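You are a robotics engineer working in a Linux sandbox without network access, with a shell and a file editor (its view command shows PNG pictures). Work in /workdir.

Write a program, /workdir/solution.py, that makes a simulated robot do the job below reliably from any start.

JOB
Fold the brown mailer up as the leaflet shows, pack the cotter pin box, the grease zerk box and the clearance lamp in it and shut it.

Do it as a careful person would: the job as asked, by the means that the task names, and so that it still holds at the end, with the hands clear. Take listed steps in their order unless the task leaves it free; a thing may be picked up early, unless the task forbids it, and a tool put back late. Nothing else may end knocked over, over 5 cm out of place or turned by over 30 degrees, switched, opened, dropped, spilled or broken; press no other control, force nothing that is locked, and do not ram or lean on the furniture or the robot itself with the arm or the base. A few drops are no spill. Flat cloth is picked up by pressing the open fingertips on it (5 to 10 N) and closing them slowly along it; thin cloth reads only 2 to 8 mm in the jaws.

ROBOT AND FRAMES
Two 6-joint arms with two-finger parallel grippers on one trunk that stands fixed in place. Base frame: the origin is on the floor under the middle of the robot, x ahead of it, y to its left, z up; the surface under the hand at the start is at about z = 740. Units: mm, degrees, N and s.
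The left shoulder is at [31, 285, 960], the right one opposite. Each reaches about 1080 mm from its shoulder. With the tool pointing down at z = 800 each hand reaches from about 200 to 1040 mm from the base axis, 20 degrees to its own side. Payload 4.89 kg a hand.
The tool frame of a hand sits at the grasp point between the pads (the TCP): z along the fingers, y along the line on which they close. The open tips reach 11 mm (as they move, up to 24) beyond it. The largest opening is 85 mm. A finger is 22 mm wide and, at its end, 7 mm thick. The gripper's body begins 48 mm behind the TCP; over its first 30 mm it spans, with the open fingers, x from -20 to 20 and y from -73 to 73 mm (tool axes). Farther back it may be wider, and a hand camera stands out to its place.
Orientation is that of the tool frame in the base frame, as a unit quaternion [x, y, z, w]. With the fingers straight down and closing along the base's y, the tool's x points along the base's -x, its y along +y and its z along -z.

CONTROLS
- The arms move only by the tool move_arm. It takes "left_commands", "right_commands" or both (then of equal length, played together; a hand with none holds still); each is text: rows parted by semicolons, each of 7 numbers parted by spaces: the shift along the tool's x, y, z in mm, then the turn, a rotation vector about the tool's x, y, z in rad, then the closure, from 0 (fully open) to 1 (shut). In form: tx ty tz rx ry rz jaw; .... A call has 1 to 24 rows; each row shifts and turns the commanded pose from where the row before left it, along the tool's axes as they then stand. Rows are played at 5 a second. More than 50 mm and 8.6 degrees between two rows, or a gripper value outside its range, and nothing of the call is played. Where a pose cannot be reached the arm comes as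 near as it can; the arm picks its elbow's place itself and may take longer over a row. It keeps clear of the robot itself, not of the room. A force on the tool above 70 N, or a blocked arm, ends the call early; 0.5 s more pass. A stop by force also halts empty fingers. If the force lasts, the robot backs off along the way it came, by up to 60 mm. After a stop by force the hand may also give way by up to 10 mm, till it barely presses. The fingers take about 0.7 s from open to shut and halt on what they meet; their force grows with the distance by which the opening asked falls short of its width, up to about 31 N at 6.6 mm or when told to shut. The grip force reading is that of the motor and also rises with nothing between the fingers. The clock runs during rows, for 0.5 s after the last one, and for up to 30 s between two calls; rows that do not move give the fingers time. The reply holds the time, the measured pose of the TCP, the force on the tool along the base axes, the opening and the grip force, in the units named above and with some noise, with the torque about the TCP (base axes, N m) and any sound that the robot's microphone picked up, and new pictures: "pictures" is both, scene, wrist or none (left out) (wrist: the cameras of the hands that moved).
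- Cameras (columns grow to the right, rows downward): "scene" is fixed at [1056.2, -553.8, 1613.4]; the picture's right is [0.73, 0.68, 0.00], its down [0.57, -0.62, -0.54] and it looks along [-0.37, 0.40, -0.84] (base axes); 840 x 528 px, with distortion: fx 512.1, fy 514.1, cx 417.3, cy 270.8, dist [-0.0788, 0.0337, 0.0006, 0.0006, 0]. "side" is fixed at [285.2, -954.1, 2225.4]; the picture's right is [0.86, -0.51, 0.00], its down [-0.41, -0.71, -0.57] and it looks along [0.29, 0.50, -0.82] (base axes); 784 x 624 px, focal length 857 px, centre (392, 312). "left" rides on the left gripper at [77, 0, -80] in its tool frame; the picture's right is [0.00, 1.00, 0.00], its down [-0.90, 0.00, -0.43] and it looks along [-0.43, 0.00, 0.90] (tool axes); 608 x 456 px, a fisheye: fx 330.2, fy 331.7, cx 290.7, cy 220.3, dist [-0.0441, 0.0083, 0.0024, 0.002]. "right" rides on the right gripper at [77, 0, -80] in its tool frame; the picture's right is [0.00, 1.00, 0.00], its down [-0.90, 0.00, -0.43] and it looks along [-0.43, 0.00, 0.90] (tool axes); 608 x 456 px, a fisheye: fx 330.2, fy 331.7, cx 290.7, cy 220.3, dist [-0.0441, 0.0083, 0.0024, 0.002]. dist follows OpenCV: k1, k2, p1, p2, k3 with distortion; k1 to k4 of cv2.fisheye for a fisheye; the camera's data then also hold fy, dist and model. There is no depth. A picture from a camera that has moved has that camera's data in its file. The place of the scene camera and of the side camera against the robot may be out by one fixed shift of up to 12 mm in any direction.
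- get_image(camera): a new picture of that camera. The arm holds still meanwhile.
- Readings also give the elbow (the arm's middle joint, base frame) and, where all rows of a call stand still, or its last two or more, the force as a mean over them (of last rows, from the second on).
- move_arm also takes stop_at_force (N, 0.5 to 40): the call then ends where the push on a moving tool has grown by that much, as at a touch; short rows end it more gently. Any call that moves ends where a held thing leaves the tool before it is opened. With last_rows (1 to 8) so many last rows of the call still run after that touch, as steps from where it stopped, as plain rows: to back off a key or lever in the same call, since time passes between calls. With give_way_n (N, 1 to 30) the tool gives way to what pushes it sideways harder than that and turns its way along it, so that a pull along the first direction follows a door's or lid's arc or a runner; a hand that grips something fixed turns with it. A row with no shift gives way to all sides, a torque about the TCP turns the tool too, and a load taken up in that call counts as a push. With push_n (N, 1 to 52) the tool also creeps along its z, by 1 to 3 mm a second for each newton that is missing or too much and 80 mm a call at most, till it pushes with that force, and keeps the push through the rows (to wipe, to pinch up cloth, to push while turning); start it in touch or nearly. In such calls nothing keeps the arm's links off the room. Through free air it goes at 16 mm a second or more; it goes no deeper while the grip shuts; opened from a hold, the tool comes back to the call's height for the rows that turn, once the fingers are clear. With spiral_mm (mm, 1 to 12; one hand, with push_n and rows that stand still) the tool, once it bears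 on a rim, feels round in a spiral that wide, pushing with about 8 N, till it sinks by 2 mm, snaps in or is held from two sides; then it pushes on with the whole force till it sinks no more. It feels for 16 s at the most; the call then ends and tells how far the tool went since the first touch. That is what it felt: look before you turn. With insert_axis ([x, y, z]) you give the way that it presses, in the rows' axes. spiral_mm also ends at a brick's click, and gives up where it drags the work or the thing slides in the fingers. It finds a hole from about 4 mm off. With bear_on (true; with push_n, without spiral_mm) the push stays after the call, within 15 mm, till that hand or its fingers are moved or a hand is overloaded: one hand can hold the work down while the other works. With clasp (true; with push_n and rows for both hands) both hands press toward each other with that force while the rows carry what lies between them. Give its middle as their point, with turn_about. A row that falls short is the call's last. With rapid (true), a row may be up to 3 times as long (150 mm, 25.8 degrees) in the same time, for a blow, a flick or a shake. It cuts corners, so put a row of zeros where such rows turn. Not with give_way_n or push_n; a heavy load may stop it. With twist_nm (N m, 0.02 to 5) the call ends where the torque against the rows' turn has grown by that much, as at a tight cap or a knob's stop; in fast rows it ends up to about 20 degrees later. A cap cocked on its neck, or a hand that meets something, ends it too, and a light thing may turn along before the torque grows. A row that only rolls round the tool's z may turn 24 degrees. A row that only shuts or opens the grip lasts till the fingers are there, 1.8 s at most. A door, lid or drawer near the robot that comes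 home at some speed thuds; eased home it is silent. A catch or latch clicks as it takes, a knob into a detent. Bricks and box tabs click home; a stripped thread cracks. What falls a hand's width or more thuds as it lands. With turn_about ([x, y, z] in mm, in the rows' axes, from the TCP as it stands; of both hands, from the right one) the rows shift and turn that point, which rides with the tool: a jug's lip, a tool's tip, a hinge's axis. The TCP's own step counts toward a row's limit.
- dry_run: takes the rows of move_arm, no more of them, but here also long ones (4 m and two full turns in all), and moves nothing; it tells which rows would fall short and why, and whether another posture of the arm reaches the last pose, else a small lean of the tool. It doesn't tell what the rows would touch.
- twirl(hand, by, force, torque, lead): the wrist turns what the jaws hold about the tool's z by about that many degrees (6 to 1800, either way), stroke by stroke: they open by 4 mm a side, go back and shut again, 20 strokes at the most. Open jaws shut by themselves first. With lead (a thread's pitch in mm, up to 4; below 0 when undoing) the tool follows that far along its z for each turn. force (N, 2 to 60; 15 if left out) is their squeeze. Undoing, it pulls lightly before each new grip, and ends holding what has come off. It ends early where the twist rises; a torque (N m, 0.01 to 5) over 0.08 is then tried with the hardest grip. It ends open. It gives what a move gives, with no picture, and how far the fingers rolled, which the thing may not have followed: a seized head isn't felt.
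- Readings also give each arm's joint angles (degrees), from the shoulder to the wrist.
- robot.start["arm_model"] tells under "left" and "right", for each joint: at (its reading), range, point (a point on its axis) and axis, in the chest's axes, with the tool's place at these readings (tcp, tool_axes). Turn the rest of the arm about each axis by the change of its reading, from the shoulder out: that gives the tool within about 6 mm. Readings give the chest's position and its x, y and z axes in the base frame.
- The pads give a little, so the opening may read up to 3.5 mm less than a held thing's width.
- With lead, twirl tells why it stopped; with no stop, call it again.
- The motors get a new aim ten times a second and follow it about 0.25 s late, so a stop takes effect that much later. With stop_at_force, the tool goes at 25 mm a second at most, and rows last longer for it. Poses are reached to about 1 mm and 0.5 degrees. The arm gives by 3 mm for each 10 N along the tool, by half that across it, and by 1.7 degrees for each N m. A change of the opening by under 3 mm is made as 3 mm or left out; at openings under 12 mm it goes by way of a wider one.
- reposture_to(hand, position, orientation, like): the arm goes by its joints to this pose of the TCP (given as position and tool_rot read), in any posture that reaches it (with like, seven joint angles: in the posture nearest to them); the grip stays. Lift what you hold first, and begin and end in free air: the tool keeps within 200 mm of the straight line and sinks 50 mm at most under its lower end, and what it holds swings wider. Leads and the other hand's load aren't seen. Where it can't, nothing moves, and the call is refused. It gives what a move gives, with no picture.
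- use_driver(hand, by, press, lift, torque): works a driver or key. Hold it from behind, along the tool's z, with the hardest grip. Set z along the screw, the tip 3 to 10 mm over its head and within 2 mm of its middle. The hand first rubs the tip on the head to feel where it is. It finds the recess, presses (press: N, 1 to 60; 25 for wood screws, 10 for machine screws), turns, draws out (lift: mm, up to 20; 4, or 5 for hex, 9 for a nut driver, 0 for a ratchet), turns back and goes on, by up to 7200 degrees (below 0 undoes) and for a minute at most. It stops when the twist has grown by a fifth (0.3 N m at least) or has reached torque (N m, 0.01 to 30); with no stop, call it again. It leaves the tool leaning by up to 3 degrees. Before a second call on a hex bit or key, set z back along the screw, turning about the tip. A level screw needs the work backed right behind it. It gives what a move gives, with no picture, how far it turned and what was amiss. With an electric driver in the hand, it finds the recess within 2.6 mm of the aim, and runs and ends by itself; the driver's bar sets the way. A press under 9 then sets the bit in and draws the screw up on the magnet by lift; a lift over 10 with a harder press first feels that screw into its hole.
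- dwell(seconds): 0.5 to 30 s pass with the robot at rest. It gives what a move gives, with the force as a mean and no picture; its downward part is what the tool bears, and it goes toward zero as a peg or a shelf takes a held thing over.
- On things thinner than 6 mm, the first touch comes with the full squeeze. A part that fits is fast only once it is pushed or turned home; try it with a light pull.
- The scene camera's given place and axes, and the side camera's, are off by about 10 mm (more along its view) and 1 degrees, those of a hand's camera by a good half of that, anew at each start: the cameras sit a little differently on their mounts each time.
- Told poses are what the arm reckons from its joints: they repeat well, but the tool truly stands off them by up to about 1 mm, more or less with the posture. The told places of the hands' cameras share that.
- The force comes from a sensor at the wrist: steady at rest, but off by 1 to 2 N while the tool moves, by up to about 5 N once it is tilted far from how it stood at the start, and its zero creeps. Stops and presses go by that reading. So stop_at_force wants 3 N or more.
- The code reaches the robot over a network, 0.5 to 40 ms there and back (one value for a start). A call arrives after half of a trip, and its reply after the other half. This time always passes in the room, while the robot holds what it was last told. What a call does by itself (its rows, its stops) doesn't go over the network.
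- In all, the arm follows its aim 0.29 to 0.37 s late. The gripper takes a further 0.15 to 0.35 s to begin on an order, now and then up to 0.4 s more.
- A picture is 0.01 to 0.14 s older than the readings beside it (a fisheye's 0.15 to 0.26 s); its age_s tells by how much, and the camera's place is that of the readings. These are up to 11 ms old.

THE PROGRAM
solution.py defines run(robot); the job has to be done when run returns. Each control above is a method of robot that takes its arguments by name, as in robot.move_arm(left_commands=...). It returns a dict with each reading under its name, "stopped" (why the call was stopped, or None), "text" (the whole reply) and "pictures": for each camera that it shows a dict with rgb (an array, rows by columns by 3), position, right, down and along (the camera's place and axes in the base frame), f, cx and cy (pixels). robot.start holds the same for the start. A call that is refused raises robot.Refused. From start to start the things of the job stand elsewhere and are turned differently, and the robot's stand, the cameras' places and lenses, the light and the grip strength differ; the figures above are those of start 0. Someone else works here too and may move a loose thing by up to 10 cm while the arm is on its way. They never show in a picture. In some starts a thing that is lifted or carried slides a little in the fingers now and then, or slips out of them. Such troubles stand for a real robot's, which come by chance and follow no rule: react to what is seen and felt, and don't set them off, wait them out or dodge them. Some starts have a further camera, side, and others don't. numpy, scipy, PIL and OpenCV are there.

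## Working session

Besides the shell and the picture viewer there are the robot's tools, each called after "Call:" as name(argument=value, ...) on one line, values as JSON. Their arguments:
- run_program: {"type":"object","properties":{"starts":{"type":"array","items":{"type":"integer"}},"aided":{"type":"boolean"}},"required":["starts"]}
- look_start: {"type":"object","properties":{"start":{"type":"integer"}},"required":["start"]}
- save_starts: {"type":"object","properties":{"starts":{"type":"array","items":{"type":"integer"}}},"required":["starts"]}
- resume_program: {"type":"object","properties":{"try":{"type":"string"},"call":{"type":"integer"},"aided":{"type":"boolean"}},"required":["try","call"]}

Start 0 reads:
clock: 0.0
left_position: [679.9, 151.6, 985.2]
left_tool_rot: [0.0, 1.0, 0.0, 0.0]
left_ft_force: [0.0, 0.0, 0.0]
left_torque: [0.0, 0.0, 0.0]
left_grip_width: 85.1
left_finger_force: 0.1
left_joint angles: [12.0, 26.1, 0.0, 80.8, 107.0, 90.0, 12.0]
left_elbow: [242.2, 374.0, 1342.0]
right_position: [642.6, -376.3, 981.2]
right_tool_rot: [0.0, 1.0, 0.0, 0.0]
right_ft_force: [0.0, 0.0, 0.0]
right_torque: [0.0, 0.0, 0.0]
right_grip_width: 85.1
right_finger_force: 0.0
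right_joint angles: [-8.9, 14.4, 0.0, 97.8, 112.3, 90.0, -8.9]
right_elbow: [166.0, -430.1, 1371.9]
chest position: [-0.1, 0.0, 959.9]
chest axes: [[1.0, 0.0, 0.0], [0.0, 1.0, 0.0], [0.0, 0.0, 1.0]]
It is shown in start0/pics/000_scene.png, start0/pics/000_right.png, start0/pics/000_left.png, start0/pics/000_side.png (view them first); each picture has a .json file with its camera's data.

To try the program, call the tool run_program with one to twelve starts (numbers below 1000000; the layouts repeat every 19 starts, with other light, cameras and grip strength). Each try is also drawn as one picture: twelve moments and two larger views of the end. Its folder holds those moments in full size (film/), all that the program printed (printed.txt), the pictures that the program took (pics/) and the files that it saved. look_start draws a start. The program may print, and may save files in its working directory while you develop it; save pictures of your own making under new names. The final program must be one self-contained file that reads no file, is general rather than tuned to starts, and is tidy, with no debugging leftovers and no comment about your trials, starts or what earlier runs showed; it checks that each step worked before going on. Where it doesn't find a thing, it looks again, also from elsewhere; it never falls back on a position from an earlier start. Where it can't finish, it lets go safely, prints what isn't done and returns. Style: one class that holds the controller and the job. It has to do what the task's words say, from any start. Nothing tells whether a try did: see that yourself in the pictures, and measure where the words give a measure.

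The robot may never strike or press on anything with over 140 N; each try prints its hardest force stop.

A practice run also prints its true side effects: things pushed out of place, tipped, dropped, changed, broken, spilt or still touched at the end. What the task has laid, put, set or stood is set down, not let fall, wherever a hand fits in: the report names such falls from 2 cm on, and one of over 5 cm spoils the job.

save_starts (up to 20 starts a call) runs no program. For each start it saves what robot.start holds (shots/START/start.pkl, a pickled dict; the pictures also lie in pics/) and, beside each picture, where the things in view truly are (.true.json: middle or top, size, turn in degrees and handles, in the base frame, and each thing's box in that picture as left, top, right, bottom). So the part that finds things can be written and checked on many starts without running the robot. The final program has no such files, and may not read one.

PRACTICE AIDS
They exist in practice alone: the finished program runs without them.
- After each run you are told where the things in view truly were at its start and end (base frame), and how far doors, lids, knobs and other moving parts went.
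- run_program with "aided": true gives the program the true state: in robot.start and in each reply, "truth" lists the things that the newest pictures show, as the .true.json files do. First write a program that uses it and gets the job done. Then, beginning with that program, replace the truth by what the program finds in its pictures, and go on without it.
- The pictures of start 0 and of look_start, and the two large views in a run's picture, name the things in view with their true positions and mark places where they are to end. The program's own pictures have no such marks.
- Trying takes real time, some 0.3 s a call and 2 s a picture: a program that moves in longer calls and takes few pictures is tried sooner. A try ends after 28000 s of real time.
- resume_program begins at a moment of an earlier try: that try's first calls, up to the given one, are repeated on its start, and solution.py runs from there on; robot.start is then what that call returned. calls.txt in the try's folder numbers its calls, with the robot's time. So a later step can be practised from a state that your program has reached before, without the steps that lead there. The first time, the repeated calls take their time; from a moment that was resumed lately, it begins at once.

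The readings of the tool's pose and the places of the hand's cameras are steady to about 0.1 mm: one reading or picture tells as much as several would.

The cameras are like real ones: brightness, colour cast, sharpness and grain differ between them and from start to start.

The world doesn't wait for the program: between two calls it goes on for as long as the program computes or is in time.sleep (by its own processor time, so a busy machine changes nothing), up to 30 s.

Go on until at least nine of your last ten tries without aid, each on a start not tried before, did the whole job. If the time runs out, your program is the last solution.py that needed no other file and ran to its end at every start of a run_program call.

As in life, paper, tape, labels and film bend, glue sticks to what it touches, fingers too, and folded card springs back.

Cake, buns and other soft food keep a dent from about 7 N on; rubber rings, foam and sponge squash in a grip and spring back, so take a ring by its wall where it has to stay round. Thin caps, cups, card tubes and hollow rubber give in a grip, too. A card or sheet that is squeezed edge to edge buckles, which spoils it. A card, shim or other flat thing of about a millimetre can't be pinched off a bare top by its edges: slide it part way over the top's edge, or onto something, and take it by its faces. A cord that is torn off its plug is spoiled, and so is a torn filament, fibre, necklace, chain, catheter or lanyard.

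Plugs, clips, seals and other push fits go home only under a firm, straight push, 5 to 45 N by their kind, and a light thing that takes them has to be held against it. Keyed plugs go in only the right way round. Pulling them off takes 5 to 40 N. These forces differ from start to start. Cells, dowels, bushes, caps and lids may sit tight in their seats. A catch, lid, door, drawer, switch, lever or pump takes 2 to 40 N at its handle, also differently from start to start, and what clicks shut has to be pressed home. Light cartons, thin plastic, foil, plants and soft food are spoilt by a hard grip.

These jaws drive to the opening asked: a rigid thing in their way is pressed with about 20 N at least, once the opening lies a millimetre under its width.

```bash
cd /workdir; ls -laR . | head -60; nproc; free -g; python3 -c "import cv2, numpy, scipy; print(cv2.__version__, numpy.__version__, scipy.__version__)"
```

```text
.:
total 16
drwxr-xr-x  4 agent agent 4096 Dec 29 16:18 .
drwxr-xr-x 22 root  root  4096 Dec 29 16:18 ..
drwxr-xr-x  2 agent agent 4096 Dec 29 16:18 pics
drwxr-xr-x  3 agent agent 4096 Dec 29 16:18 start0

./pics:
total 8
drwxr-xr-x 2 agent agent 4096 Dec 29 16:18 .
drwxr-xr-x 4 agent agent 4096 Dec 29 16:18 ..

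./start0:
total 12
drwxr-xr-x 3 agent agent 4096 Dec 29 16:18 .
drwxr-xr-x 4 agent agent 4096 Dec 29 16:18 ..
drwxr-xr-x 2 agent agent 4096 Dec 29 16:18 pics

./start0/pics:
total 2168
drwxr-xr-x 2 agent agent   4096 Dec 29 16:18 .
drwxr-xr-x 3 agent agent   4096 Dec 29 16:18 ..
-rw-r--r-- 1 agent agent    270 Jan  1  1970 000_left.json
-rw-r--r-- 1 agent agent 421734 Jan  1  1970 000_left.png
-rw-r--r-- 1 agent agent    269 Jan  1  1970 000_right.json
-rw-r--r-- 1 agent agent 417537 Jan  1  1970 000_right.png
-rw-r--r-- 1 agent agent    275 Jan  1  1970 000_scene.json
-rw-r--r-- 1 agent agent 579855 Jan  1  1970 000_scene.png
-rw-r--r-- 1 agent agent    197 Jan  1  1970 000_side.json
-rw-r--r-- 1 agent agent 771406 Jan  1  1970 000_side.png
2
               total        used        free      shared  buff/cache   available
Mem:               3           0           3           0           0           3
Swap:              0           0           0
4.12.0 2.3.5 1.16.1
```

View /workdir/start0/pics/000_scene.png

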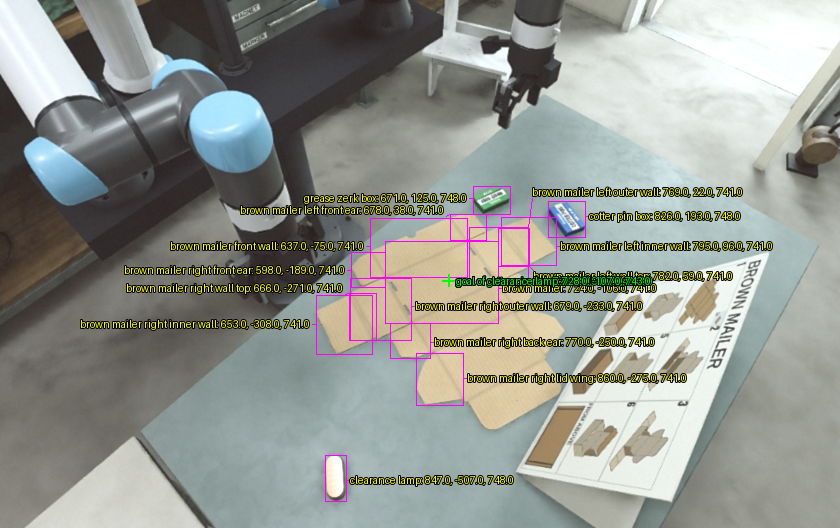

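View /workdir/start0/pics/000_right.png

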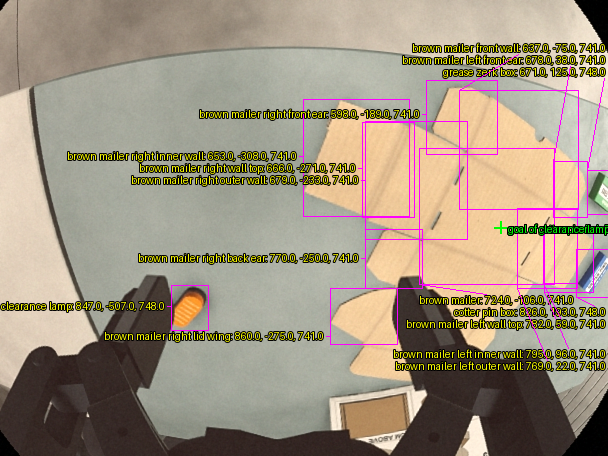

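View /workdir/start0/pics/000_left.png

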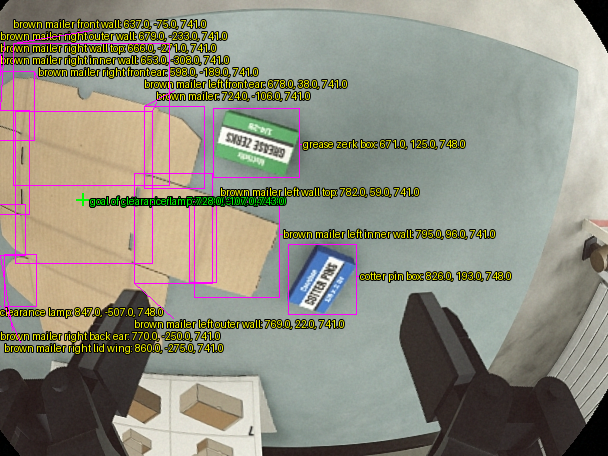

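View /workdir/start0/pics/000_side.png

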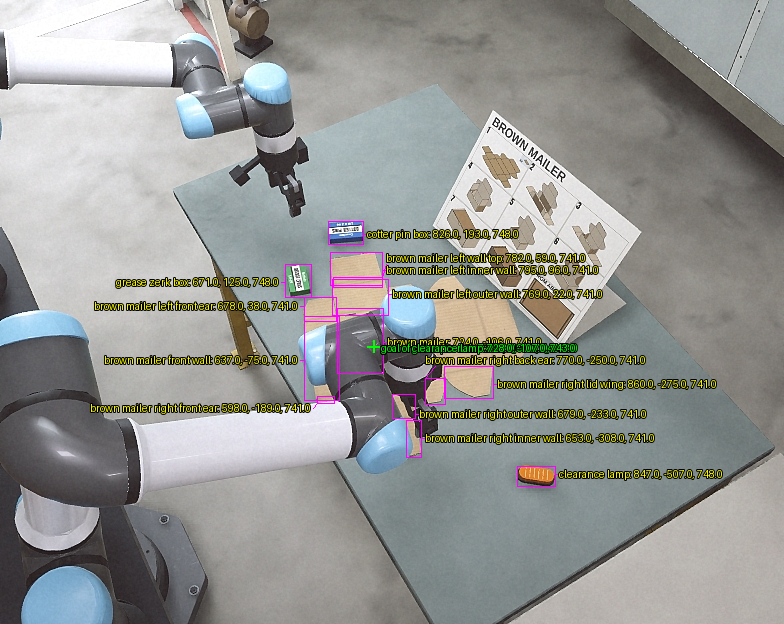

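Call:
save_starts(starts=[0,1,2,3,4,5,6,7,8,9,10,11,12,13,14,15,16,17,18])

```text
shots/0: start.pkl, pics/000_scene.true.json, pics/000_right.true.json, pics/000_left.true.json, pics/000_side.true.json
shots/1: start.pkl, pics/000_scene.true.json, pics/000_right.true.json, pics/000_left.true.json, pics/000_side.true.json
shots/2: start.pkl, pics/000_scene.true.json, pics/000_right.true.json, pics/000_left.true.json, pics/000_side.true.json
shots/3: start.pkl, pics/000_scene.true.json, pics/000_right.true.json, pics/000_left.true.json, pics/000_side.true.json
shots/4: start.pkl, pics/000_scene.true.json, pics/000_right.true.json, pics/000_left.true.json, pics/000_side.true.json
shots/5: start.pkl, pics/000_scene.true.json, pics/000_right.true.json, pics/000_left.true.json, pics/000_side.true.json
shots/6: start.pkl, pics/000_scene.true.json, pics/000_right.true.json, pics/000_left.true.json, pics/000_side.true.json
shots/7: start.pkl, pics/000_scene.true.json, pics/000_right.true.json, pics/000_left.true.json, pics/000_side.true.json
shots/8: start.pkl, pics/000_scene.true.json, pics/000_right.true.json, pics/000_left.true.json, pics/000_side.true.json
shots/9: start.pkl, pics/000_scene.true.json, pics/000_right.true.json, pics/000_left.true.json, pics/000_side.true.json
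shots/10: start.pkl, pics/000_scene.true.json, pics/000_right.true.json, pics/000_left.true.json, pics/000_side.true.json
shots/11: start.pkl, pics/000_scene.true.json, pics/000_right.true.json, pics/000_left.true.json, pics/000_side.true.json
shots/12: start.pkl, pics/000_scene.true.json, pics/000_right.true.json, pics/000_left.true.json, pics/000_side.true.json
shots/13: start.pkl, pics/000_scene.true.json, pics/000_right.true.json, pics/000_left.true.json, pics/000_side.true.json
shots/14: start.pkl, pics/000_scene.true.json, pics/000_right.true.json, pics/000_left.true.json, pics/000_side.true.json
shots/15: start.pkl, pics/000_scene.true.json, pics/000_right.true.json, pics/000_left.true.json, pics/000_side.true.json
shots/16: start.pkl, pics/000_scene.true.json, pics/000_right.true.json, pics/000_left.true.json, pics/000_side.true.json
shots/17: start.pkl, pics/000_scene.true.json, pics/000_right.true.json, pics/000_left.true.json, pics/000_side.true.json
shots/18: start.pkl, pics/000_scene.true.json, pics/000_right.true.json, pics/000_left.true.json, pics/000_side.true.json
```

```bash
cd /workdir; cat start0/pics/*.json; ls -R shots | head -40
```

```text
{"position": [603.4, 151.6, 1064.7], "right": [-0.0005, 1.0, -0.0006], "down": [0.9031, 0.0007, 0.4295], "along": [0.4295, -0.0003, -0.9031], "f": 330.2, "cx": 290.7, "cy": 220.3, "fy": 331.7, "dist": [-0.0441, 0.0083, 0.0024, 0.002], "model": "fisheye", "age_s": 0.202}{"position": [564.9, -375.2, 1059.9], "right": [-0.0006, 1.0, -0.001], "down": [0.9029, 0.001, 0.4299], "along": [0.4299, -0.0007, -0.9029], "f": 330.2, "cx": 290.7, "cy": 220.3, "fy": 331.7, "dist": [-0.0441, 0.0083, 0.0024, 0.002], "model": "fisheye", "age_s": 0.251}{"position": [1056.2, -553.8, 1613.4], "right": [0.7337, 0.6795, 0.0], "down":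 [0.5698, -0.6153, -0.5448], "along": [-0.3702, 0.3997, -0.8386], "f": 512.1, "cx": 417.3, "cy": 270.8, "fy": 514.1, "dist": [-0.0788, 0.0337, 0.0006, 0.0006, 0], "model": "radial", "age_s": 0.069}{"position": [285.2, -954.1, 2225.4], "right": [0.8625, -0.5061, 0.0], "down": [-0.4143, -0.7061, -0.5743], "along": [0.2906, 0.4953, -0.8187], "f": 857.2, "cx": 392.0, "cy": 312.0, "age_s": 0.041}shots:
0
1
10
11
12
13
14
15
16
17
18
2
3
4
5
6
7
8
9

shots/0:
pics
start.pkl

shots/0/pics:
000_left.json
000_left.png
000_left.true.json
000_right.json
000_right.png
000_right.true.json
000_scene.json
000_scene.png
000_scene.true.json
000_side.json
000_side.png
000_side.true.json

shots/1:
```

```bash
cd /workdir; python3 -c "
import json,pickle
d=json.load(open('shots/0/pics/000_scene.true.json'))
print(type(d))
for t in (d if isinstance(d,list) else d.items()): print(t)
s=pickle.load(open('shots/0/start.pkl','rb'))
for k,v in s.items():
    if k=='pictures':
        for c,p in v.items(): print(c,{a:(b if a!='rgb' else b.shape) for a,b in p.items()})
    else: print(k,v)
"
```

```text
<class 'dict'>
('time_s', 0.0)
('things', [{'name': 'brown mailer', 'centre': [724.0, -106.0, 741.0], 'size': [196.0, 113.0, 3.0], 'yaw': -109.0, 'tilt': 0, 'foot_top_z': [740.0, 743.0], 'box': [385, 241, 498, 323]}, {'name': 'cotter pin box', 'centre': [826.0, 193.0, 748.0], 'size': [75.0, 48.0, 17.0], 'yaw': 156.0, 'tilt': 0, 'foot_top_z': [740.0, 757.0], 'box': [548, 201, 585, 237]}, {'name': 'brown mailer inside', 'top': [728.0, -107.0, 743.0], 'size': [152.0, 86.0], 'yaw': -109.0}, {'name': 'grease zerk box', 'centre': [671.0, 125.0, 748.0], 'size': [70.0, 44.0, 17.0], 'yaw': -108.0, 'tilt': 0, 'foot_top_z': [740.0, 757.0], 'box': [473, 186, 510, 214]}, {'name': 'clearance lamp', 'centre': [847.0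, -507.0, 748.0], 'size': [70.0, 30.0, 16.0], 'yaw': 140.0, 'tilt': 0, 'foot_top_z': [740.0, 756.0], 'box': [325, 455, 346, 501]}, {'name': 'brown mailer right inner wall', 'centre': [653.0, -308.0, 741.0], 'handles': [[643.0, -334.0, 741.0]], 'moves': 'turns', 'axis': [-0.94, 0.33, 0.0], 'pivot': [665.0, -274.0, 741.0], 'now': 0.0, 'shut_open': [90.0, 0.0], 'box': [316, 295, 372, 354]}, {'name': 'brown mailer right wall top', 'centre': [666.0, -271.0, 741.0], 'moves': 'turns', 'axis': [-0.94, 0.33, 0.0], 'pivot': [667.0, -267.0, 741.0], 'now': 0.0, 'shut_open': [90.0, 0.0], 'box': [349, 293, 376, 340]}, {'name': 'brown mailer left front ear', 'centre': [678.0, 38.0, 741.0], 'handles': [[688.0, 55.0, 741.0]], 'moves': 'turns', 'axis': [0.94, -0.33, 0.0], 'pivot': [667.0, 15.0, 741.0], 'now': -0.0, 'shut_open': [90.0, 0.0], 'box': [450, 214, 486, 240]}, {'name': 'brown mailer left inner wall', 'centre': [795.0, 96.0, 741.0], 'handles': [[805.0, 123.0, 741.0]], 'moves': 'turns', 'axis': [0.94, -0.33, 0.0], 'pivot': [783.0, 62.0, 741.0], 'now': 0.0, 'shut_open': [90.0, 0.0], 'box': [501, 217, 556, 265]}, {'name': 'brown mailer left wall top', 'centre': [782.0, 59.0, 741.0], 'moves': 'turns', 'axis': [0.94, -0.33, 0.0], 'pivot': [781.0, 56.0, 741.0], 'now': 0.0, 'shut_open': [90.0, 0.0], 'box': [498, 228, 529, 266]}, {'name': 'brown mailer right outer wall', 'centre': [679.0, -233.0, 741.0], 'moves': 'turns', 'axis': [-0.94, 0.33, 0.0], 'pivot': [691.0, -198.0, 741.0], 'now': -0.0, 'shut_open': [90.0, 0.0], 'box': [350, 278, 411, 340]}, {'name': 'brown mailer left outer wall', 'centre': [769.0, 22.0, 741.0], 'moves': 'turns', 'axis': [0.94, -0.33, 0.0], 'pivot': [757.0, -13.0, 741.0], 'now': -0.0, 'shut_open': [90.0, 0.0], 'box': [469, 227, 528, 281]}, {'name': 'brown mailer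 right back ear', 'centre': [770.0, -250.0, 741.0], 'handles': [[760.0, -266.0, 741.0]], 'moves': 'turns', 'axis': [-0.94, 0.33, 0.0], 'pivot': [781.0, -226.0, 741.0], 'now': 0.0, 'shut_open': [90.0, 0.0], 'box': [390, 323, 430, 358]}, {'name': 'brown mailer right front ear', 'centre': [598.0, -189.0, 741.0], 'handles': [[595.0, -208.0, 741.0]], 'moves': 'turns', 'axis': [-0.94, 0.33, 0.0], 'pivot': [604.0, -164.0, 741.0], 'now': -0.0, 'shut_open': [90.0, 0.0], 'box': [351, 252, 385, 287]}, {'name': 'brown mailer front wall', 'centre': [637.0, -75.0, 741.0], 'moves': 'turns', 'axis': [0.33, 0.94, 0.0], 'pivot': [671.0, -87.0, 741.0], 'now': 0.0, 'shut_open': [90.0, 0.0], 'box': [370, 218, 467, 277]}, {'name': 'brown mailer right lid wing', 'centre': [860.0, -275.0, 741.0], 'handles': [[860.0, -305.0, 741.0]], 'moves': 'turns', 'axis': [-0.94, 0.33, 0.0], 'pivot': [867.0, -249.0, 741.0], 'now': 0.0, 'shut_open': [90.0, 0.0], 'box': [416, 353, 463, 405]}])
stopped None
text clock: 0.0
left_position: [679.9, 151.6, 985.2]
left_tool_rot: [0.0, 1.0, 0.0, 0.0]
left_ft_force: [0.0, 0.0, 0.0]
left_torque: [0.0, 0.0, 0.0]
left_grip_width: 85.1
left_finger_force: 0.1
left_joint angles: [12.0, 26.1, 0.0, 80.8, 107.0, 90.0, 12.0]
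left_elbow: [242.2, 374.0, 1342.0]
right_position: [642.6, -376.3, 981.2]
right_tool_rot: [0.0, 1.0, 0.0, 0.0]
right_ft_force: [0.0, 0.0, 0.0]
right_torque: [0.0, 0.0, 0.0]
right_grip_width: 85.1
right_finger_force: 0.0
right_joint angles: [-8.9, 14.4, 0.0, 97.8, 112.3, 90.0, -8.9]
right_elbow: [166.0, -430.1, 1371.9]
chest position: [-0.1, 0.0, 959.9]
chest axes: [[1.0, 0.0, 0.0], [0.0, 1.0, 0.0], [0.0, 0.0, 1.0]]
clock 0.0
left_position [679.9, 151.6, 985.2]
left_tool_rot [0.0, 1.0, 0.0, 0.0]
left_ft_force [0.0, 0.0, 0.0]
left_torque [0.0, 0.0, 0.0]
left_grip_width 85.1
left_finger_force 0.1
left_joint angles [12.0, 26.1, 0.0, 80.8, 107.0, 90.0, 12.0]
left_elbow [242.2, 374.0, 1342.0]
right_position [642.6, -376.3, 981.2]
right_tool_rot [0.0, 1.0, 0.0, 0.0]
right_ft_force [0.0, 0.0, 0.0]
right_torque [0.0, 0.0, 0.0]
right_grip_width 85.1
right_finger_force 0.0
right_joint angles [-8.9, 14.4, 0.0, 97.8, 112.3, 90.0, -8.9]
right_elbow [166.0, -430.1, 1371.9]
chest position [-0.1, 0.0, 959.9]
chest axes [[1.0, 0.0, 0.0], [0.0, 1.0, 0.0], [0.0, 0.0, 1.0]]
scene {'position': array([1056.2, -553.8, 1613.4]), 'right': array([0.7337, 0.6795, 0.    ]), 'down': array([ 0.5698, -0.6153, -0.5448]), 'along': array([-0.3702,  0.3997, -0.8386]), 'f': 512.1, 'cx': 417.3, 'cy': 270.8, 'fy': 514.1, 'dist': array([-0.0788,  0.0337,  0.0006,  0.0006,  0.    ]), 'model': 'radial', 'age_s': 0.069, 'rgb': (528, 840, 3)}
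right {'position': array([ 564.9, -375.2, 1059.9]), 'right': array([-6.e-04,  1.e+00, -1.e-03]), 'down': array([0.9029, 0.001 , 0.4299]), 'along': array([ 4.299e-01, -7.000e-04, -9.029e-01]), 'f': 330.2, 'cx': 290.7, 'cy': 220.3, 'fy': 331.7, 'dist': array([-0.0441,  0.0083,  0.0024,  0.002 ]), 'model': 'fisheye', 'age_s': 0.251, 'rgb': (456, 608, 3)}
left {'position': array([ 603.4,  151.6, 1064.7]), 'right': array([-5.e-04,  1.e+00, -6.e-04]), 'down': array([9.031e-01, 7.000e-04, 4.295e-01]), 'along': array([ 4.295e-01, -3.000e-04, -9.031e-01]), 'f': 330.2, 'cx': 290.7, 'cy': 220.3, 'fy': 331.7, 'dist': array([-0.0441,  0.0083,  0.0024,  0.002 ]), 'model': 'fisheye', 'age_s': 0.202, 'rgb': (456, 608, 3)}
side {'position': array([ 285.2, -954.1, 2225.4]), 'right': array([ 0.8625, -0.5061,  0.    ]), 'down': array([-0.4143, -0.7061, -0.5743]), 'along': array([ 0.2906,  0.4953, -0.8187]), 'f': 857.2, 'cx': 392.0, 'cy': 312.0, 'age_s': 0.041, 'rgb': (624, 784, 3)}
arm_model {'left': {'at': [11.97, 26.13, 0.0, 80.85, 106.97, 89.98, 11.96], 'range': [[-170.0, 170.0], [-95.0, 112.0], [0.0, 0.0], [2.0, 164.0], [-66.0, 273.0], [-170.0, 170.0], [-175.0, 175.0]], 'point': [[60.0, 420.0, 0.0], [31.4, 285.0, 0.0], [31.4, 285.0, 0.0], [241.7, 374.3, 381.6], [608.4, 296.5, 267.1], [582.1, 172.3, 267.1], [679.9, 151.5, 167.1]], 'axis': [[0.0, 0.0, -1.0], [0.2074, 0.9782, 0.0], [0.0, 0.0, 0.0], [0.2074, 0.9782, 0.0], [-0.2074, -0.9782, 0.0], [0.9782, -0.2074, -0.0001], [0.0002, 0.0004, 1.0]], 'slides': [False, False, False, False, False, False, False], 'tcp': [679.9, 151.5, 25.0], 'tool_axes': [[-1.0, 0.0002, 0.0002], [0.0002, 1.0, -0.0004], [-0.0002, -0.0004, -1.0]]}, 'right': {'at': [-8.93, 14.42, 0.0, 97.83, 112.28, 90.03, -8.91], 'range': [[-170.0, 170.0], [-95.0, 112.0], [0.0, 0.0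], [2.0, 164.0], [-66.0, 273.0], [-170.0, 170.0], [-175.0, 175.0]], 'point': [[60.0, -420.0, 0.0], [81.4, -283.7, 0.0], [81.4, -283.7, 0.0], [165.6, -429.5, 411.6], [524.0, -485.8, 263.2], [543.8, -360.4, 263.2], [642.6, -376.0, 163.2]], 'axis': [[0.0, 0.0, 1.0], [0.1552, 0.9879, 0.0], [0.0, 0.0, 0.0], [0.1552, 0.9879, 0.0], [-0.1552, -0.9879, 0.0], [-0.9879, 0.1552, -0.0005], [0.0004, -0.0006, -1.0]], 'slides': [False, False, False, False, False, False, False], 'tcp': [642.6, -376.0, 21.2], 'tool_axes': [[-1.0, 0.0003, -0.0004], [0.0003, 1.0, -0.0006], [0.0004, -0.0006, -1.0]]}}
```

View /workdir/shots/0/pics/000_scene.png

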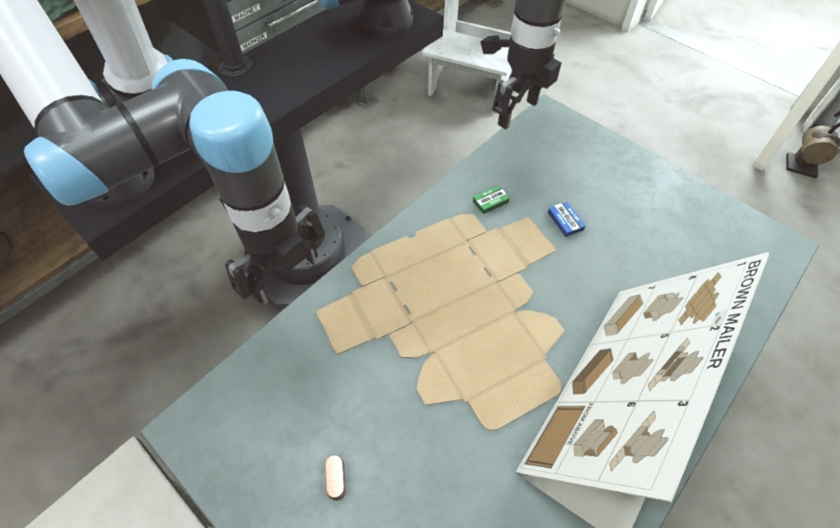

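```bash
cd /workdir; mkdir -p v; python3 -c "
import json,pickle,cv2,numpy as np
ims=[]
for i in range(19):
    im=cv2.imread(f'shots/{i}/pics/000_scene.png'); print(i,im.shape, end=' ')
    im=cv2.resize(im,(560,352),interpolation=cv2.INTER_AREA); cv2.putText(im,str(i),(5,25),0,1,(0,0,255),2); ims.append(im)
    T={}
    import glob
    for f in glob.glob(f'shots/{i}/pics/*.true.json'):
        for t in json.load(open(f))['things']: T[t['name']]=t
    s=pickle.load(open(f'shots/{i}/start.pkl','rb'))
    print(list(s['pictures']), s['left_position'],s['right_position'],s['chest position'])
    for n,t in T.items():
        if 'size' in t: print('    ',n,t.get('centre',t.get('top')),t['size'],t['yaw'])
ims.append(np.zeros_like(ims[0]))
cv2.imwrite('v/m1.png',np.vstack([np.hstack(ims[r*3:r*3+3]) for r in range(3)]))
ims.append(np.zeros_like(ims[0]))
cv2.imwrite('v/m2.png',np.vstack([np.hstack(ims[9+r*3:9+r*3+3]) for r in range(4)]))
"
```

```text
0 (528, 840, 3) ['scene', 'right', 'left', 'side'] [679.9, 151.6, 985.2] [642.6, -376.3, 981.2] [-0.1, 0.0, 959.9]
     brown mailer [724.0, -106.0, 741.0] [196.0, 113.0, 3.0] -109.0
     cotter pin box [826.0, 193.0, 748.0] [75.0, 48.0, 17.0] 156.0
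     brown mailer inside [728.0, -107.0, 743.0] [152.0, 86.0] -109.0
     grease zerk box [671.0, 125.0, 748.0] [70.0, 44.0, 17.0] -108.0
     clearance lamp [847.0, -507.0, 748.0] [70.0, 30.0, 16.0] 140.0
1 (528, 840, 3) ['scene', 'right', 'left', 'side'] [553.2, 213.5, 1067.6] [627.9, -259.4, 1056.3] [-0.1, -0.1, 959.9]
     brown mailer [714.0, -47.0, 741.0] [196.0, 113.0, 3.0] -32.0
     cotter pin box [735.0, 398.0, 748.0] [75.0, 48.0, 17.0] -164.0
     brown mailer inside [716.0, -44.0, 743.0] [152.0, 86.0] -32.0
     grease zerk box [878.0, 323.0, 748.0] [70.0, 44.0, 17.0] 158.0
     clearance lamp [712.0, -295.0, 748.0] [70.0, 30.0, 16.0] 44.0
2 (528, 840, 3) ['scene', 'right', 'left', 'side'] [585.8, 290.0, 1018.7] [590.9, -157.9, 1058.8] [-0.1, -0.1, 959.9]
     brown mailer [676.0, 27.0, 741.0] [196.0, 113.0, 3.0] -56.0
     cotter pin box [853.0, 310.0, 748.0] [75.0, 48.0, 17.0] -54.0
     brown mailer inside [679.0, 29.0, 743.0] [152.0, 86.0] -56.0
     grease zerk box [792.0, 478.0, 748.0] [70.0, 44.0, 17.0] -173.0
     clearance lamp [677.0, -259.0, 748.0] [70.0, 30.0, 16.0] -44.0
3 (528, 840, 3) ['scene', 'right', 'left', 'side'] [559.7, 225.8, 1003.2] [508.2, -236.8, 1040.8] [0.0, 0.1, 960.1]
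     brown mailer [793.0, -116.0, 741.0] [196.0, 113.0, 3.0] 158.0
     cotter pin box [625.0, 197.0, 748.0] [75.0, 48.0, 17.0] 165.0
     brown mailer inside [792.0, -120.0, 743.0] [152.0, 86.0] 158.0
     grease zerk box [852.0, 198.0, 748.0] [70.0, 44.0, 17.0] -45.0
     clearance lamp [655.0, -458.0, 748.0] [70.0, 30.0, 16.0] -112.0
4 (528, 840, 3) ['scene', 'right', 'left', 'side'] [719.2, 306.8, 985.7] [701.9, -318.5, 977.9] [-0.1, 0.3, 960.0]
     brown mailer [639.0, -29.0, 741.0] [196.0, 113.0, 3.0] -81.0
     cotter pin box [892.0, 146.0, 748.0] [75.0, 48.0, 17.0] -66.0
     brown mailer inside [642.0, -28.0, 743.0] [152.0, 86.0] -81.0
     grease zerk box [618.0, 348.0, 748.0] [70.0, 44.0, 17.0] -170.0
     clearance lamp [780.0, -389.0, 748.0] [70.0, 30.0, 16.0] 103.0
5 (528, 840, 3) ['scene', 'right', 'left', 'side'] [569.5, 421.4, 1039.6] [549.5, -110.1, 1066.5] [0.1, -0.1, 960.0]
     brown mailer [809.0, 108.0, 741.0] [196.0, 113.0, 3.0] 149.0
     cotter pin box [682.0, 420.0, 748.0] [75.0, 48.0, 17.0] -31.0
     brown mailer inside [807.0, 105.0, 743.0] [152.0, 86.0] 149.0
     grease zerk box [953.0, 337.0, 748.0] [70.0, 44.0, 17.0] -37.0
     clearance lamp [779.0, -241.0, 748.0] [70.0, 30.0, 16.0] -29.0
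6 (528, 840, 3) ['scene', 'right', 'left', 'side'] [642.3, 287.7, 1057.0] [581.8, -208.1, 1055.0] [-0.0, 0.1, 960.1]
     brown mailer [601.0, 14.0, 741.0] [196.0, 113.0, 3.0] -109.0
     cotter pin box [846.0, 347.0, 748.0] [75.0, 48.0, 17.0] 67.0
     brown mailer inside [605.0, 12.0, 743.0] [152.0, 86.0] -109.0
     grease zerk box [563.0, 270.0, 748.0] [70.0, 44.0, 17.0] 14.0
     clearance lamp [763.0, -427.0, 748.0] [70.0, 30.0, 16.0] 5.0
7 (528, 840, 3) ['scene', 'right', 'left', 'side'] [614.7, 520.9, 974.0] [559.9, -23.6, 1063.1] [-0.0, -0.0, 960.1]
     brown mailer [622.0, 180.0, 741.0] [196.0, 113.0, 3.0] -63.0
     cotter pin box [661.0, 526.0, 748.0] [75.0, 48.0, 17.0] -11.0
     brown mailer inside [626.0, 182.0, 743.0] [152.0, 86.0] -63.0
     grease zerk box [834.0, 540.0, 748.0] [70.0, 44.0, 17.0] -95.0
     clearance lamp [643.0, -226.0, 748.0] [70.0, 30.0, 16.0] -89.0
8 (528, 840, 3) ['scene', 'right', 'left', 'side'] [543.5, 262.6, 989.5] [526.1, -194.6, 1050.9] [-0.0, -0.0, 959.7]
     brown mailer [711.0, -94.0, 741.0] [196.0, 113.0, 3.0] -41.0
     cotter pin box [668.0, 356.0, 748.0] [75.0, 48.0, 17.0] 68.0
     brown mailer inside [714.0, -91.0, 743.0] [152.0, 86.0] -41.0
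     grease zerk box [792.0, 332.0, 748.0] [70.0, 44.0, 17.0] 30.0
     clearance lamp [744.0, -331.0, 748.0] [70.0, 30.0, 16.0] 33.0
9 (528, 840, 3) ['scene', 'right', 'left', 'side'] [605.3, 257.9, 994.3] [625.7, -253.1, 1071.2] [-0.1, -0.0, 960.0]
     brown mailer [683.0, 23.0, 741.0] [196.0, 113.0, 3.0] -93.0
     cotter pin box [894.0, 235.0, 748.0] [75.0, 48.0, 17.0] -47.0
     brown mailer inside [687.0, 23.0, 743.0] [152.0, 86.0] -93.0
     grease zerk box [662.0, 358.0, 748.0] [70.0, 44.0, 17.0] 2.0
     clearance lamp [660.0, -393.0, 748.0] [70.0, 30.0, 16.0] 71.0
10 (528, 840, 3) ['scene', 'right', 'left', 'side'] [596.8, 345.6, 988.2] [615.6, -235.6, 984.6] [0.1, 0.0, 960.1]
     brown mailer [676.0, -34.0, 741.0] [196.0, 113.0, 3.0] -58.0
     cotter pin box [632.0, 419.0, 748.0] [75.0, 48.0, 17.0] 43.0
     brown mailer inside [679.0, -32.0, 743.0] [152.0, 86.0] -58.0
     grease zerk box [666.0, 318.0, 748.0] [70.0, 44.0, 17.0] -17.0
     clearance lamp [771.0, -334.0, 748.0] [70.0, 30.0, 16.0] -173.0
11 (528, 840, 3) ['scene', 'right', 'left', 'side'] [530.4, 181.4, 992.1] [611.8, -247.4, 979.0] [0.1, 0.1, 959.9]
     brown mailer [742.0, -81.0, 741.0] [196.0, 113.0, 3.0] -152.0
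     cotter pin box [663.0, 263.0, 748.0] [75.0, 48.0, 17.0] -18.0
     brown mailer inside [744.0, -85.0, 743.0] [152.0, 86.0] -152.0
     grease zerk box [752.0, 173.0, 748.0] [70.0, 44.0, 17.0] -8.0
     clearance lamp [635.0, -448.0, 748.0] [70.0, 30.0, 16.0] -149.0
12 (528, 840, 3) ['scene', 'right', 'left', 'side'] [573.1, 258.5, 1073.0] [543.9, -289.6, 979.1] [0.1, -0.1, 959.9]
     brown mailer [646.0, -113.0, 741.0] [196.0, 113.0, 3.0] -104.0
     cotter pin box [819.0, 194.0, 748.0] [75.0, 48.0, 17.0] 29.0
     brown mailer inside [650.0, -114.0, 743.0] [152.0, 86.0] -104.0
     grease zerk box [777.0, 350.0, 748.0] [70.0, 44.0, 17.0] -176.0
     clearance lamp [792.0, -350.0, 748.0] [70.0, 30.0, 16.0] -95.0
13 (528, 840, 3) ['scene', 'right', 'left', 'side'] [552.2, 371.9, 985.6] [547.4, -120.5, 990.6] [-0.2, -0.0, 960.1]
     brown mailer [697.0, 57.0, 741.0] [196.0, 113.0, 3.0] -131.0
     cotter pin box [673.0, 342.0, 748.0] [75.0, 48.0, 17.0] -175.0
     brown mailer inside [700.0, 55.0, 743.0] [152.0, 86.0] -131.0
     grease zerk box [921.0, 350.0, 748.0] [70.0, 44.0, 17.0] -132.0
     clearance lamp [639.0, -263.0, 748.0] [70.0, 30.0, 16.0] 98.0
14 (528, 840, 3) ['scene', 'right', 'left', 'side'] [545.6, 128.9, 977.0] [510.9, -230.2, 1067.4] [0.0, 0.1, 960.1]
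     brown mailer [703.0, -171.0, 741.0] [196.0, 113.0, 3.0] -50.0
     cotter pin box [599.0, 398.0, 748.0] [75.0, 48.0, 17.0] 168.0
     brown mailer inside [706.0, -168.0, 743.0] [152.0, 86.0] -50.0
     grease zerk box [648.0, 206.0, 748.0] [70.0, 44.0, 17.0] -92.0
     clearance lamp [669.0, -431.0, 748.0] [70.0, 30.0, 16.0] 23.0
15 (528, 840, 3) ['scene', 'right', 'left', 'side'] [659.9, 356.8, 1078.9] [627.8, -182.7, 981.0] [0.2, -0.0, 959.9]
     brown mailer [672.0, 52.0, 741.0] [196.0, 113.0, 3.0] -64.0
     cotter pin box [794.0, 530.0, 748.0] [75.0, 48.0, 17.0] -58.0
     brown mailer inside [676.0, 54.0, 743.0] [152.0, 86.0] -64.0
     grease zerk box [713.0, 303.0, 748.0] [70.0, 44.0, 17.0] 77.0
     clearance lamp [668.0, -198.0, 748.0] [70.0, 30.0, 16.0] -12.0
16 (528, 840, 3) ['scene', 'right', 'left', 'side'] [571.0, 379.0, 1068.3] [621.1, -232.8, 1000.2] [-0.1, 0.1, 959.9]
     brown mailer [655.0, 54.0, 741.0] [196.0, 113.0, 3.0] -89.0
     cotter pin box [787.0, 277.0, 748.0] [75.0, 48.0, 17.0] 83.0
     brown mailer inside [659.0, 54.0, 743.0] [152.0, 86.0] -89.0
     grease zerk box [645.0, 369.0, 748.0] [70.0, 44.0, 17.0] -153.0
     clearance lamp [621.0, -373.0, 748.0] [70.0, 30.0, 16.0] 118.0
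17 (528, 840, 3) ['scene', 'right', 'left', 'side'] [540.8, 147.5, 1054.6] [682.7, -412.5, 1013.0] [0.0, -0.0, 959.9]
     brown mailer [701.0, -71.0, 741.0] [196.0, 113.0, 3.0] -111.0
     cotter pin box [867.0, 188.0, 748.0] [75.0, 48.0, 17.0] 50.0
     brown mailer inside [705.0, -72.0, 743.0] [152.0, 86.0] -111.0
     grease zerk box [645.0, 184.0, 748.0] [70.0, 44.0, 17.0] -155.0
     clearance lamp [769.0, -443.0, 748.0] [70.0, 30.0, 16.0] 24.0
18 (528, 840, 3) ['scene', 'right', 'left', 'side'] [566.0, 219.3, 1056.5] [632.2, -272.7, 1080.7] [-0.1, -0.0, 960.0]
     brown mailer [726.0, -74.0, 741.0] [196.0, 113.0, 3.0] -118.0
     cotter pin box [757.0, 344.0, 748.0] [75.0, 48.0, 17.0] -49.0
     brown mailer inside [729.0, -76.0, 743.0] [152.0, 86.0] -118.0
     grease zerk box [652.0, 309.0, 748.0] [70.0, 44.0, 17.0] -47.0
     clearance lamp [762.0, -362.0, 748.0] [70.0, 30.0, 16.0] -118.0
```

View /workdir/v/m1.png

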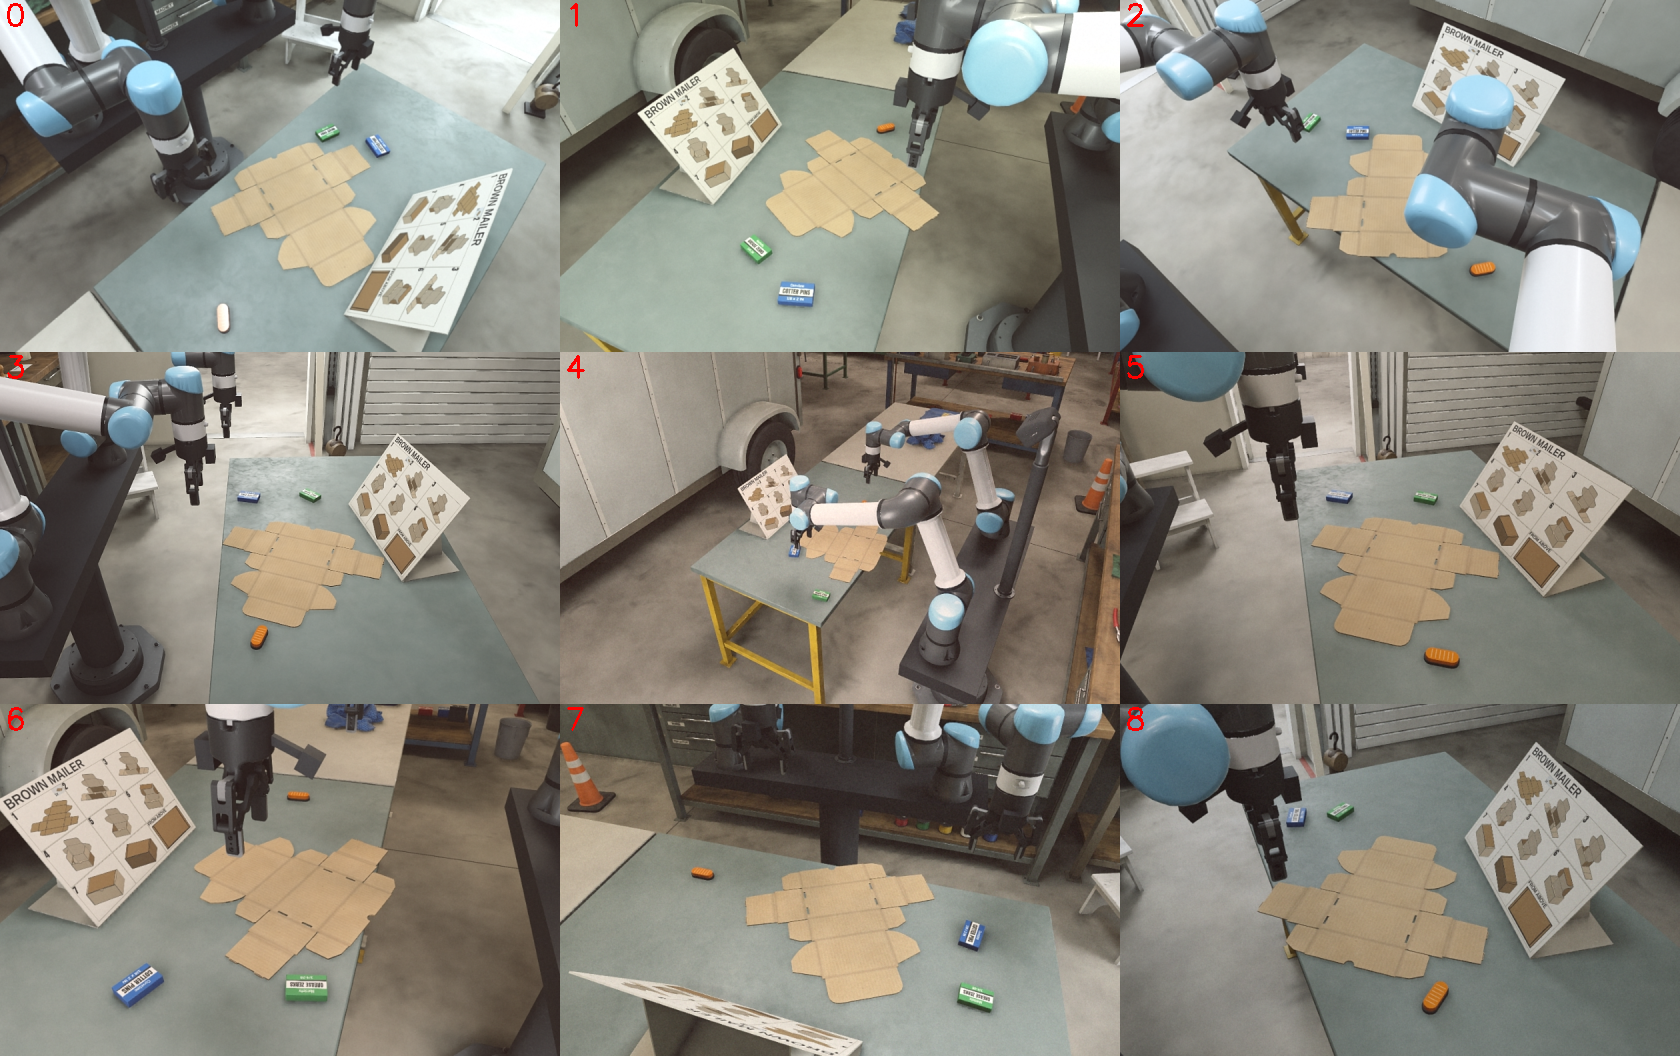

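View /workdir/v/m2.png

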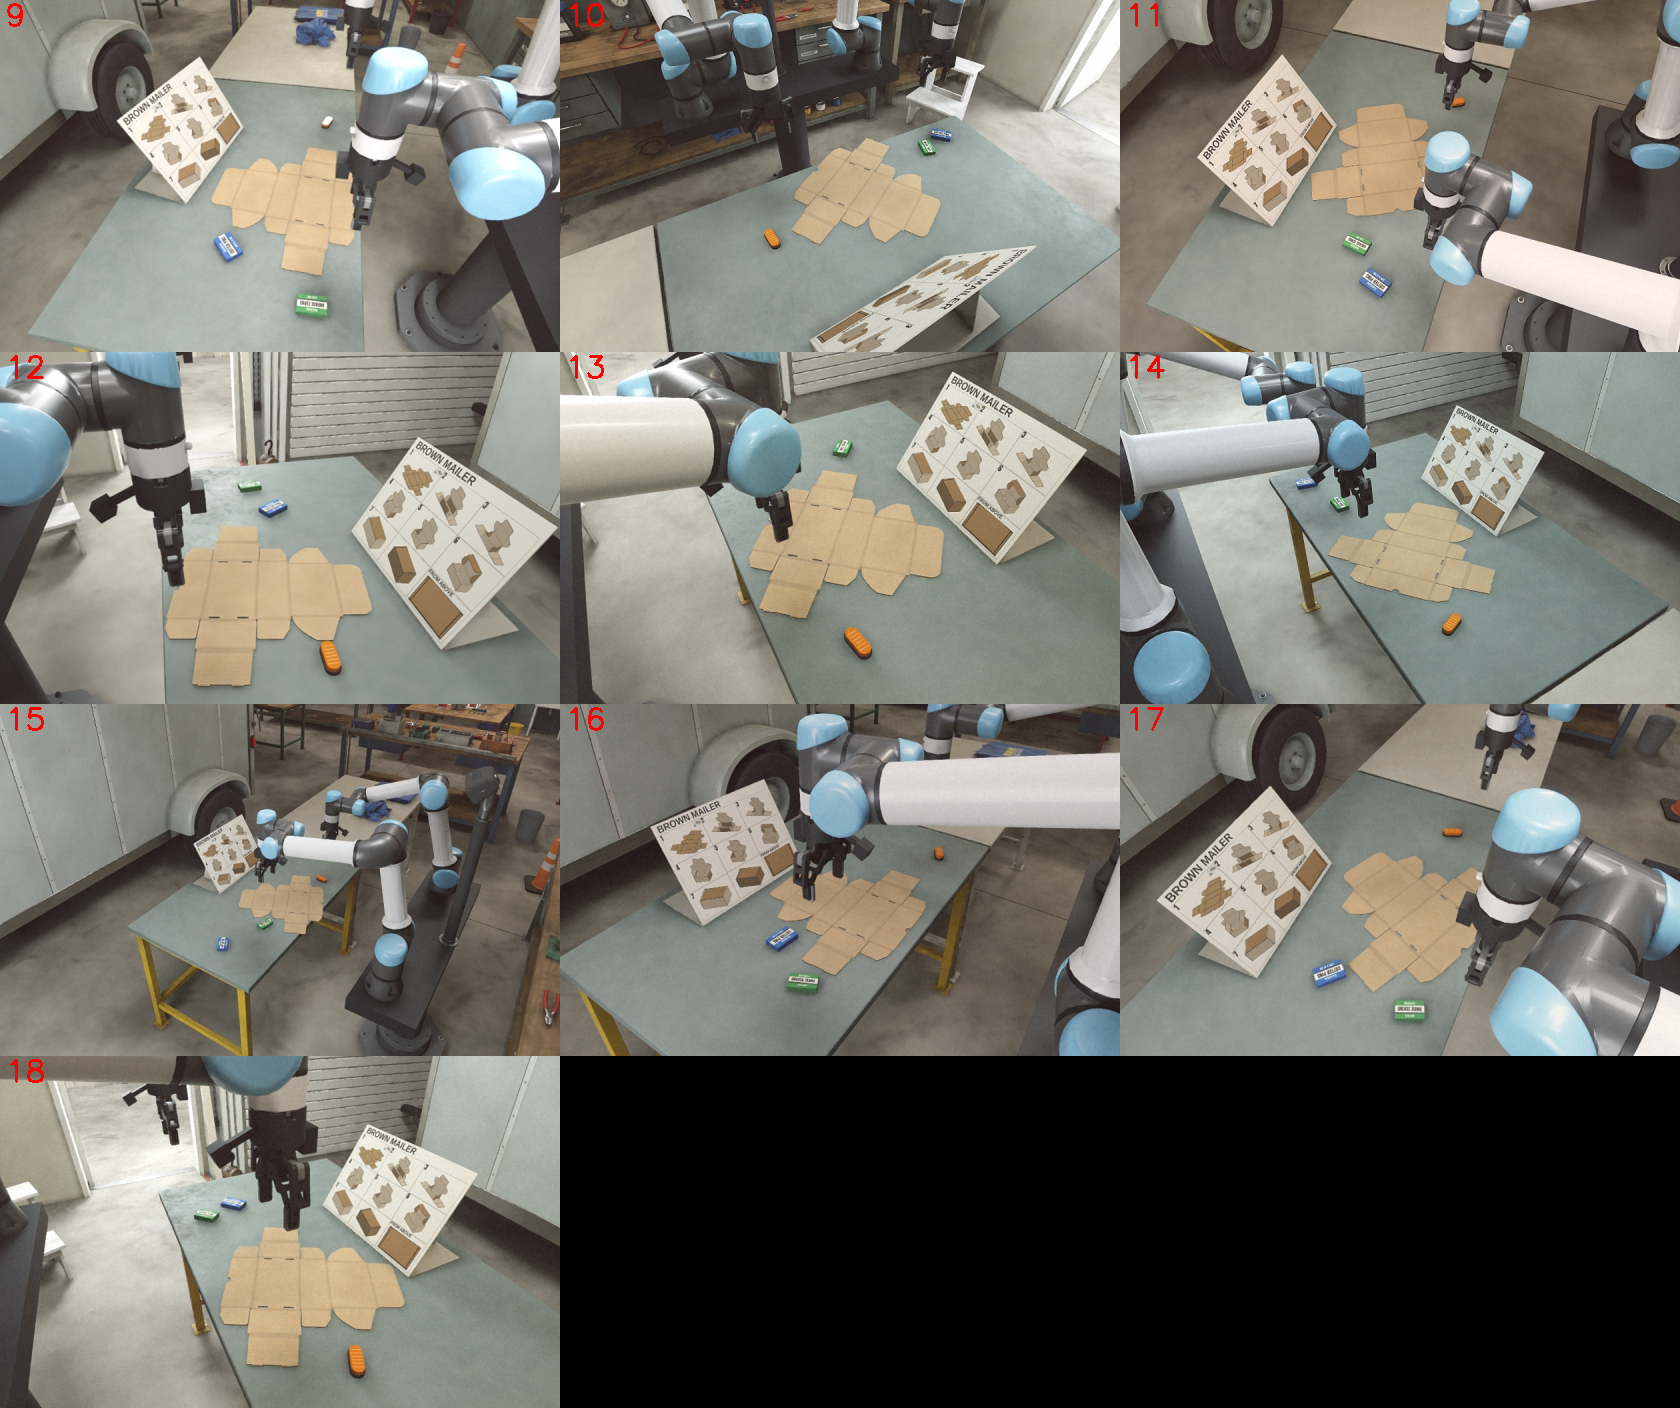

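```bash
cd /workdir; python3 -c "
import cv2,numpy as np
im=cv2.imread('shots/5/pics/000_scene.png'); im2=cv2.imread('shots/12/pics/000_scene.png');im3=cv2.imread('shots/6/pics/000_scene.png')
def w(im,pts):
    H=cv2.getPerspectiveTransform(np.float32(pts),np.float32([[0,0],[900,0],[900,900],[0,900]]))
    return cv2.warpPerspective(im,H,(900,900),flags=cv2.INTER_CUBIC)
a=w(im2,np.array([[417,438-352],[560,530-352],[441,650-352],[351,515-352]])*1.5)
b=w(im3,np.array([[-8,795-704],[130,728-704],[220,830-704],[100,926-704]])*1.5)
cv2.imwrite('v/leaf.png',np.hstack([a,b]))
"
```

```text
(no output)
```

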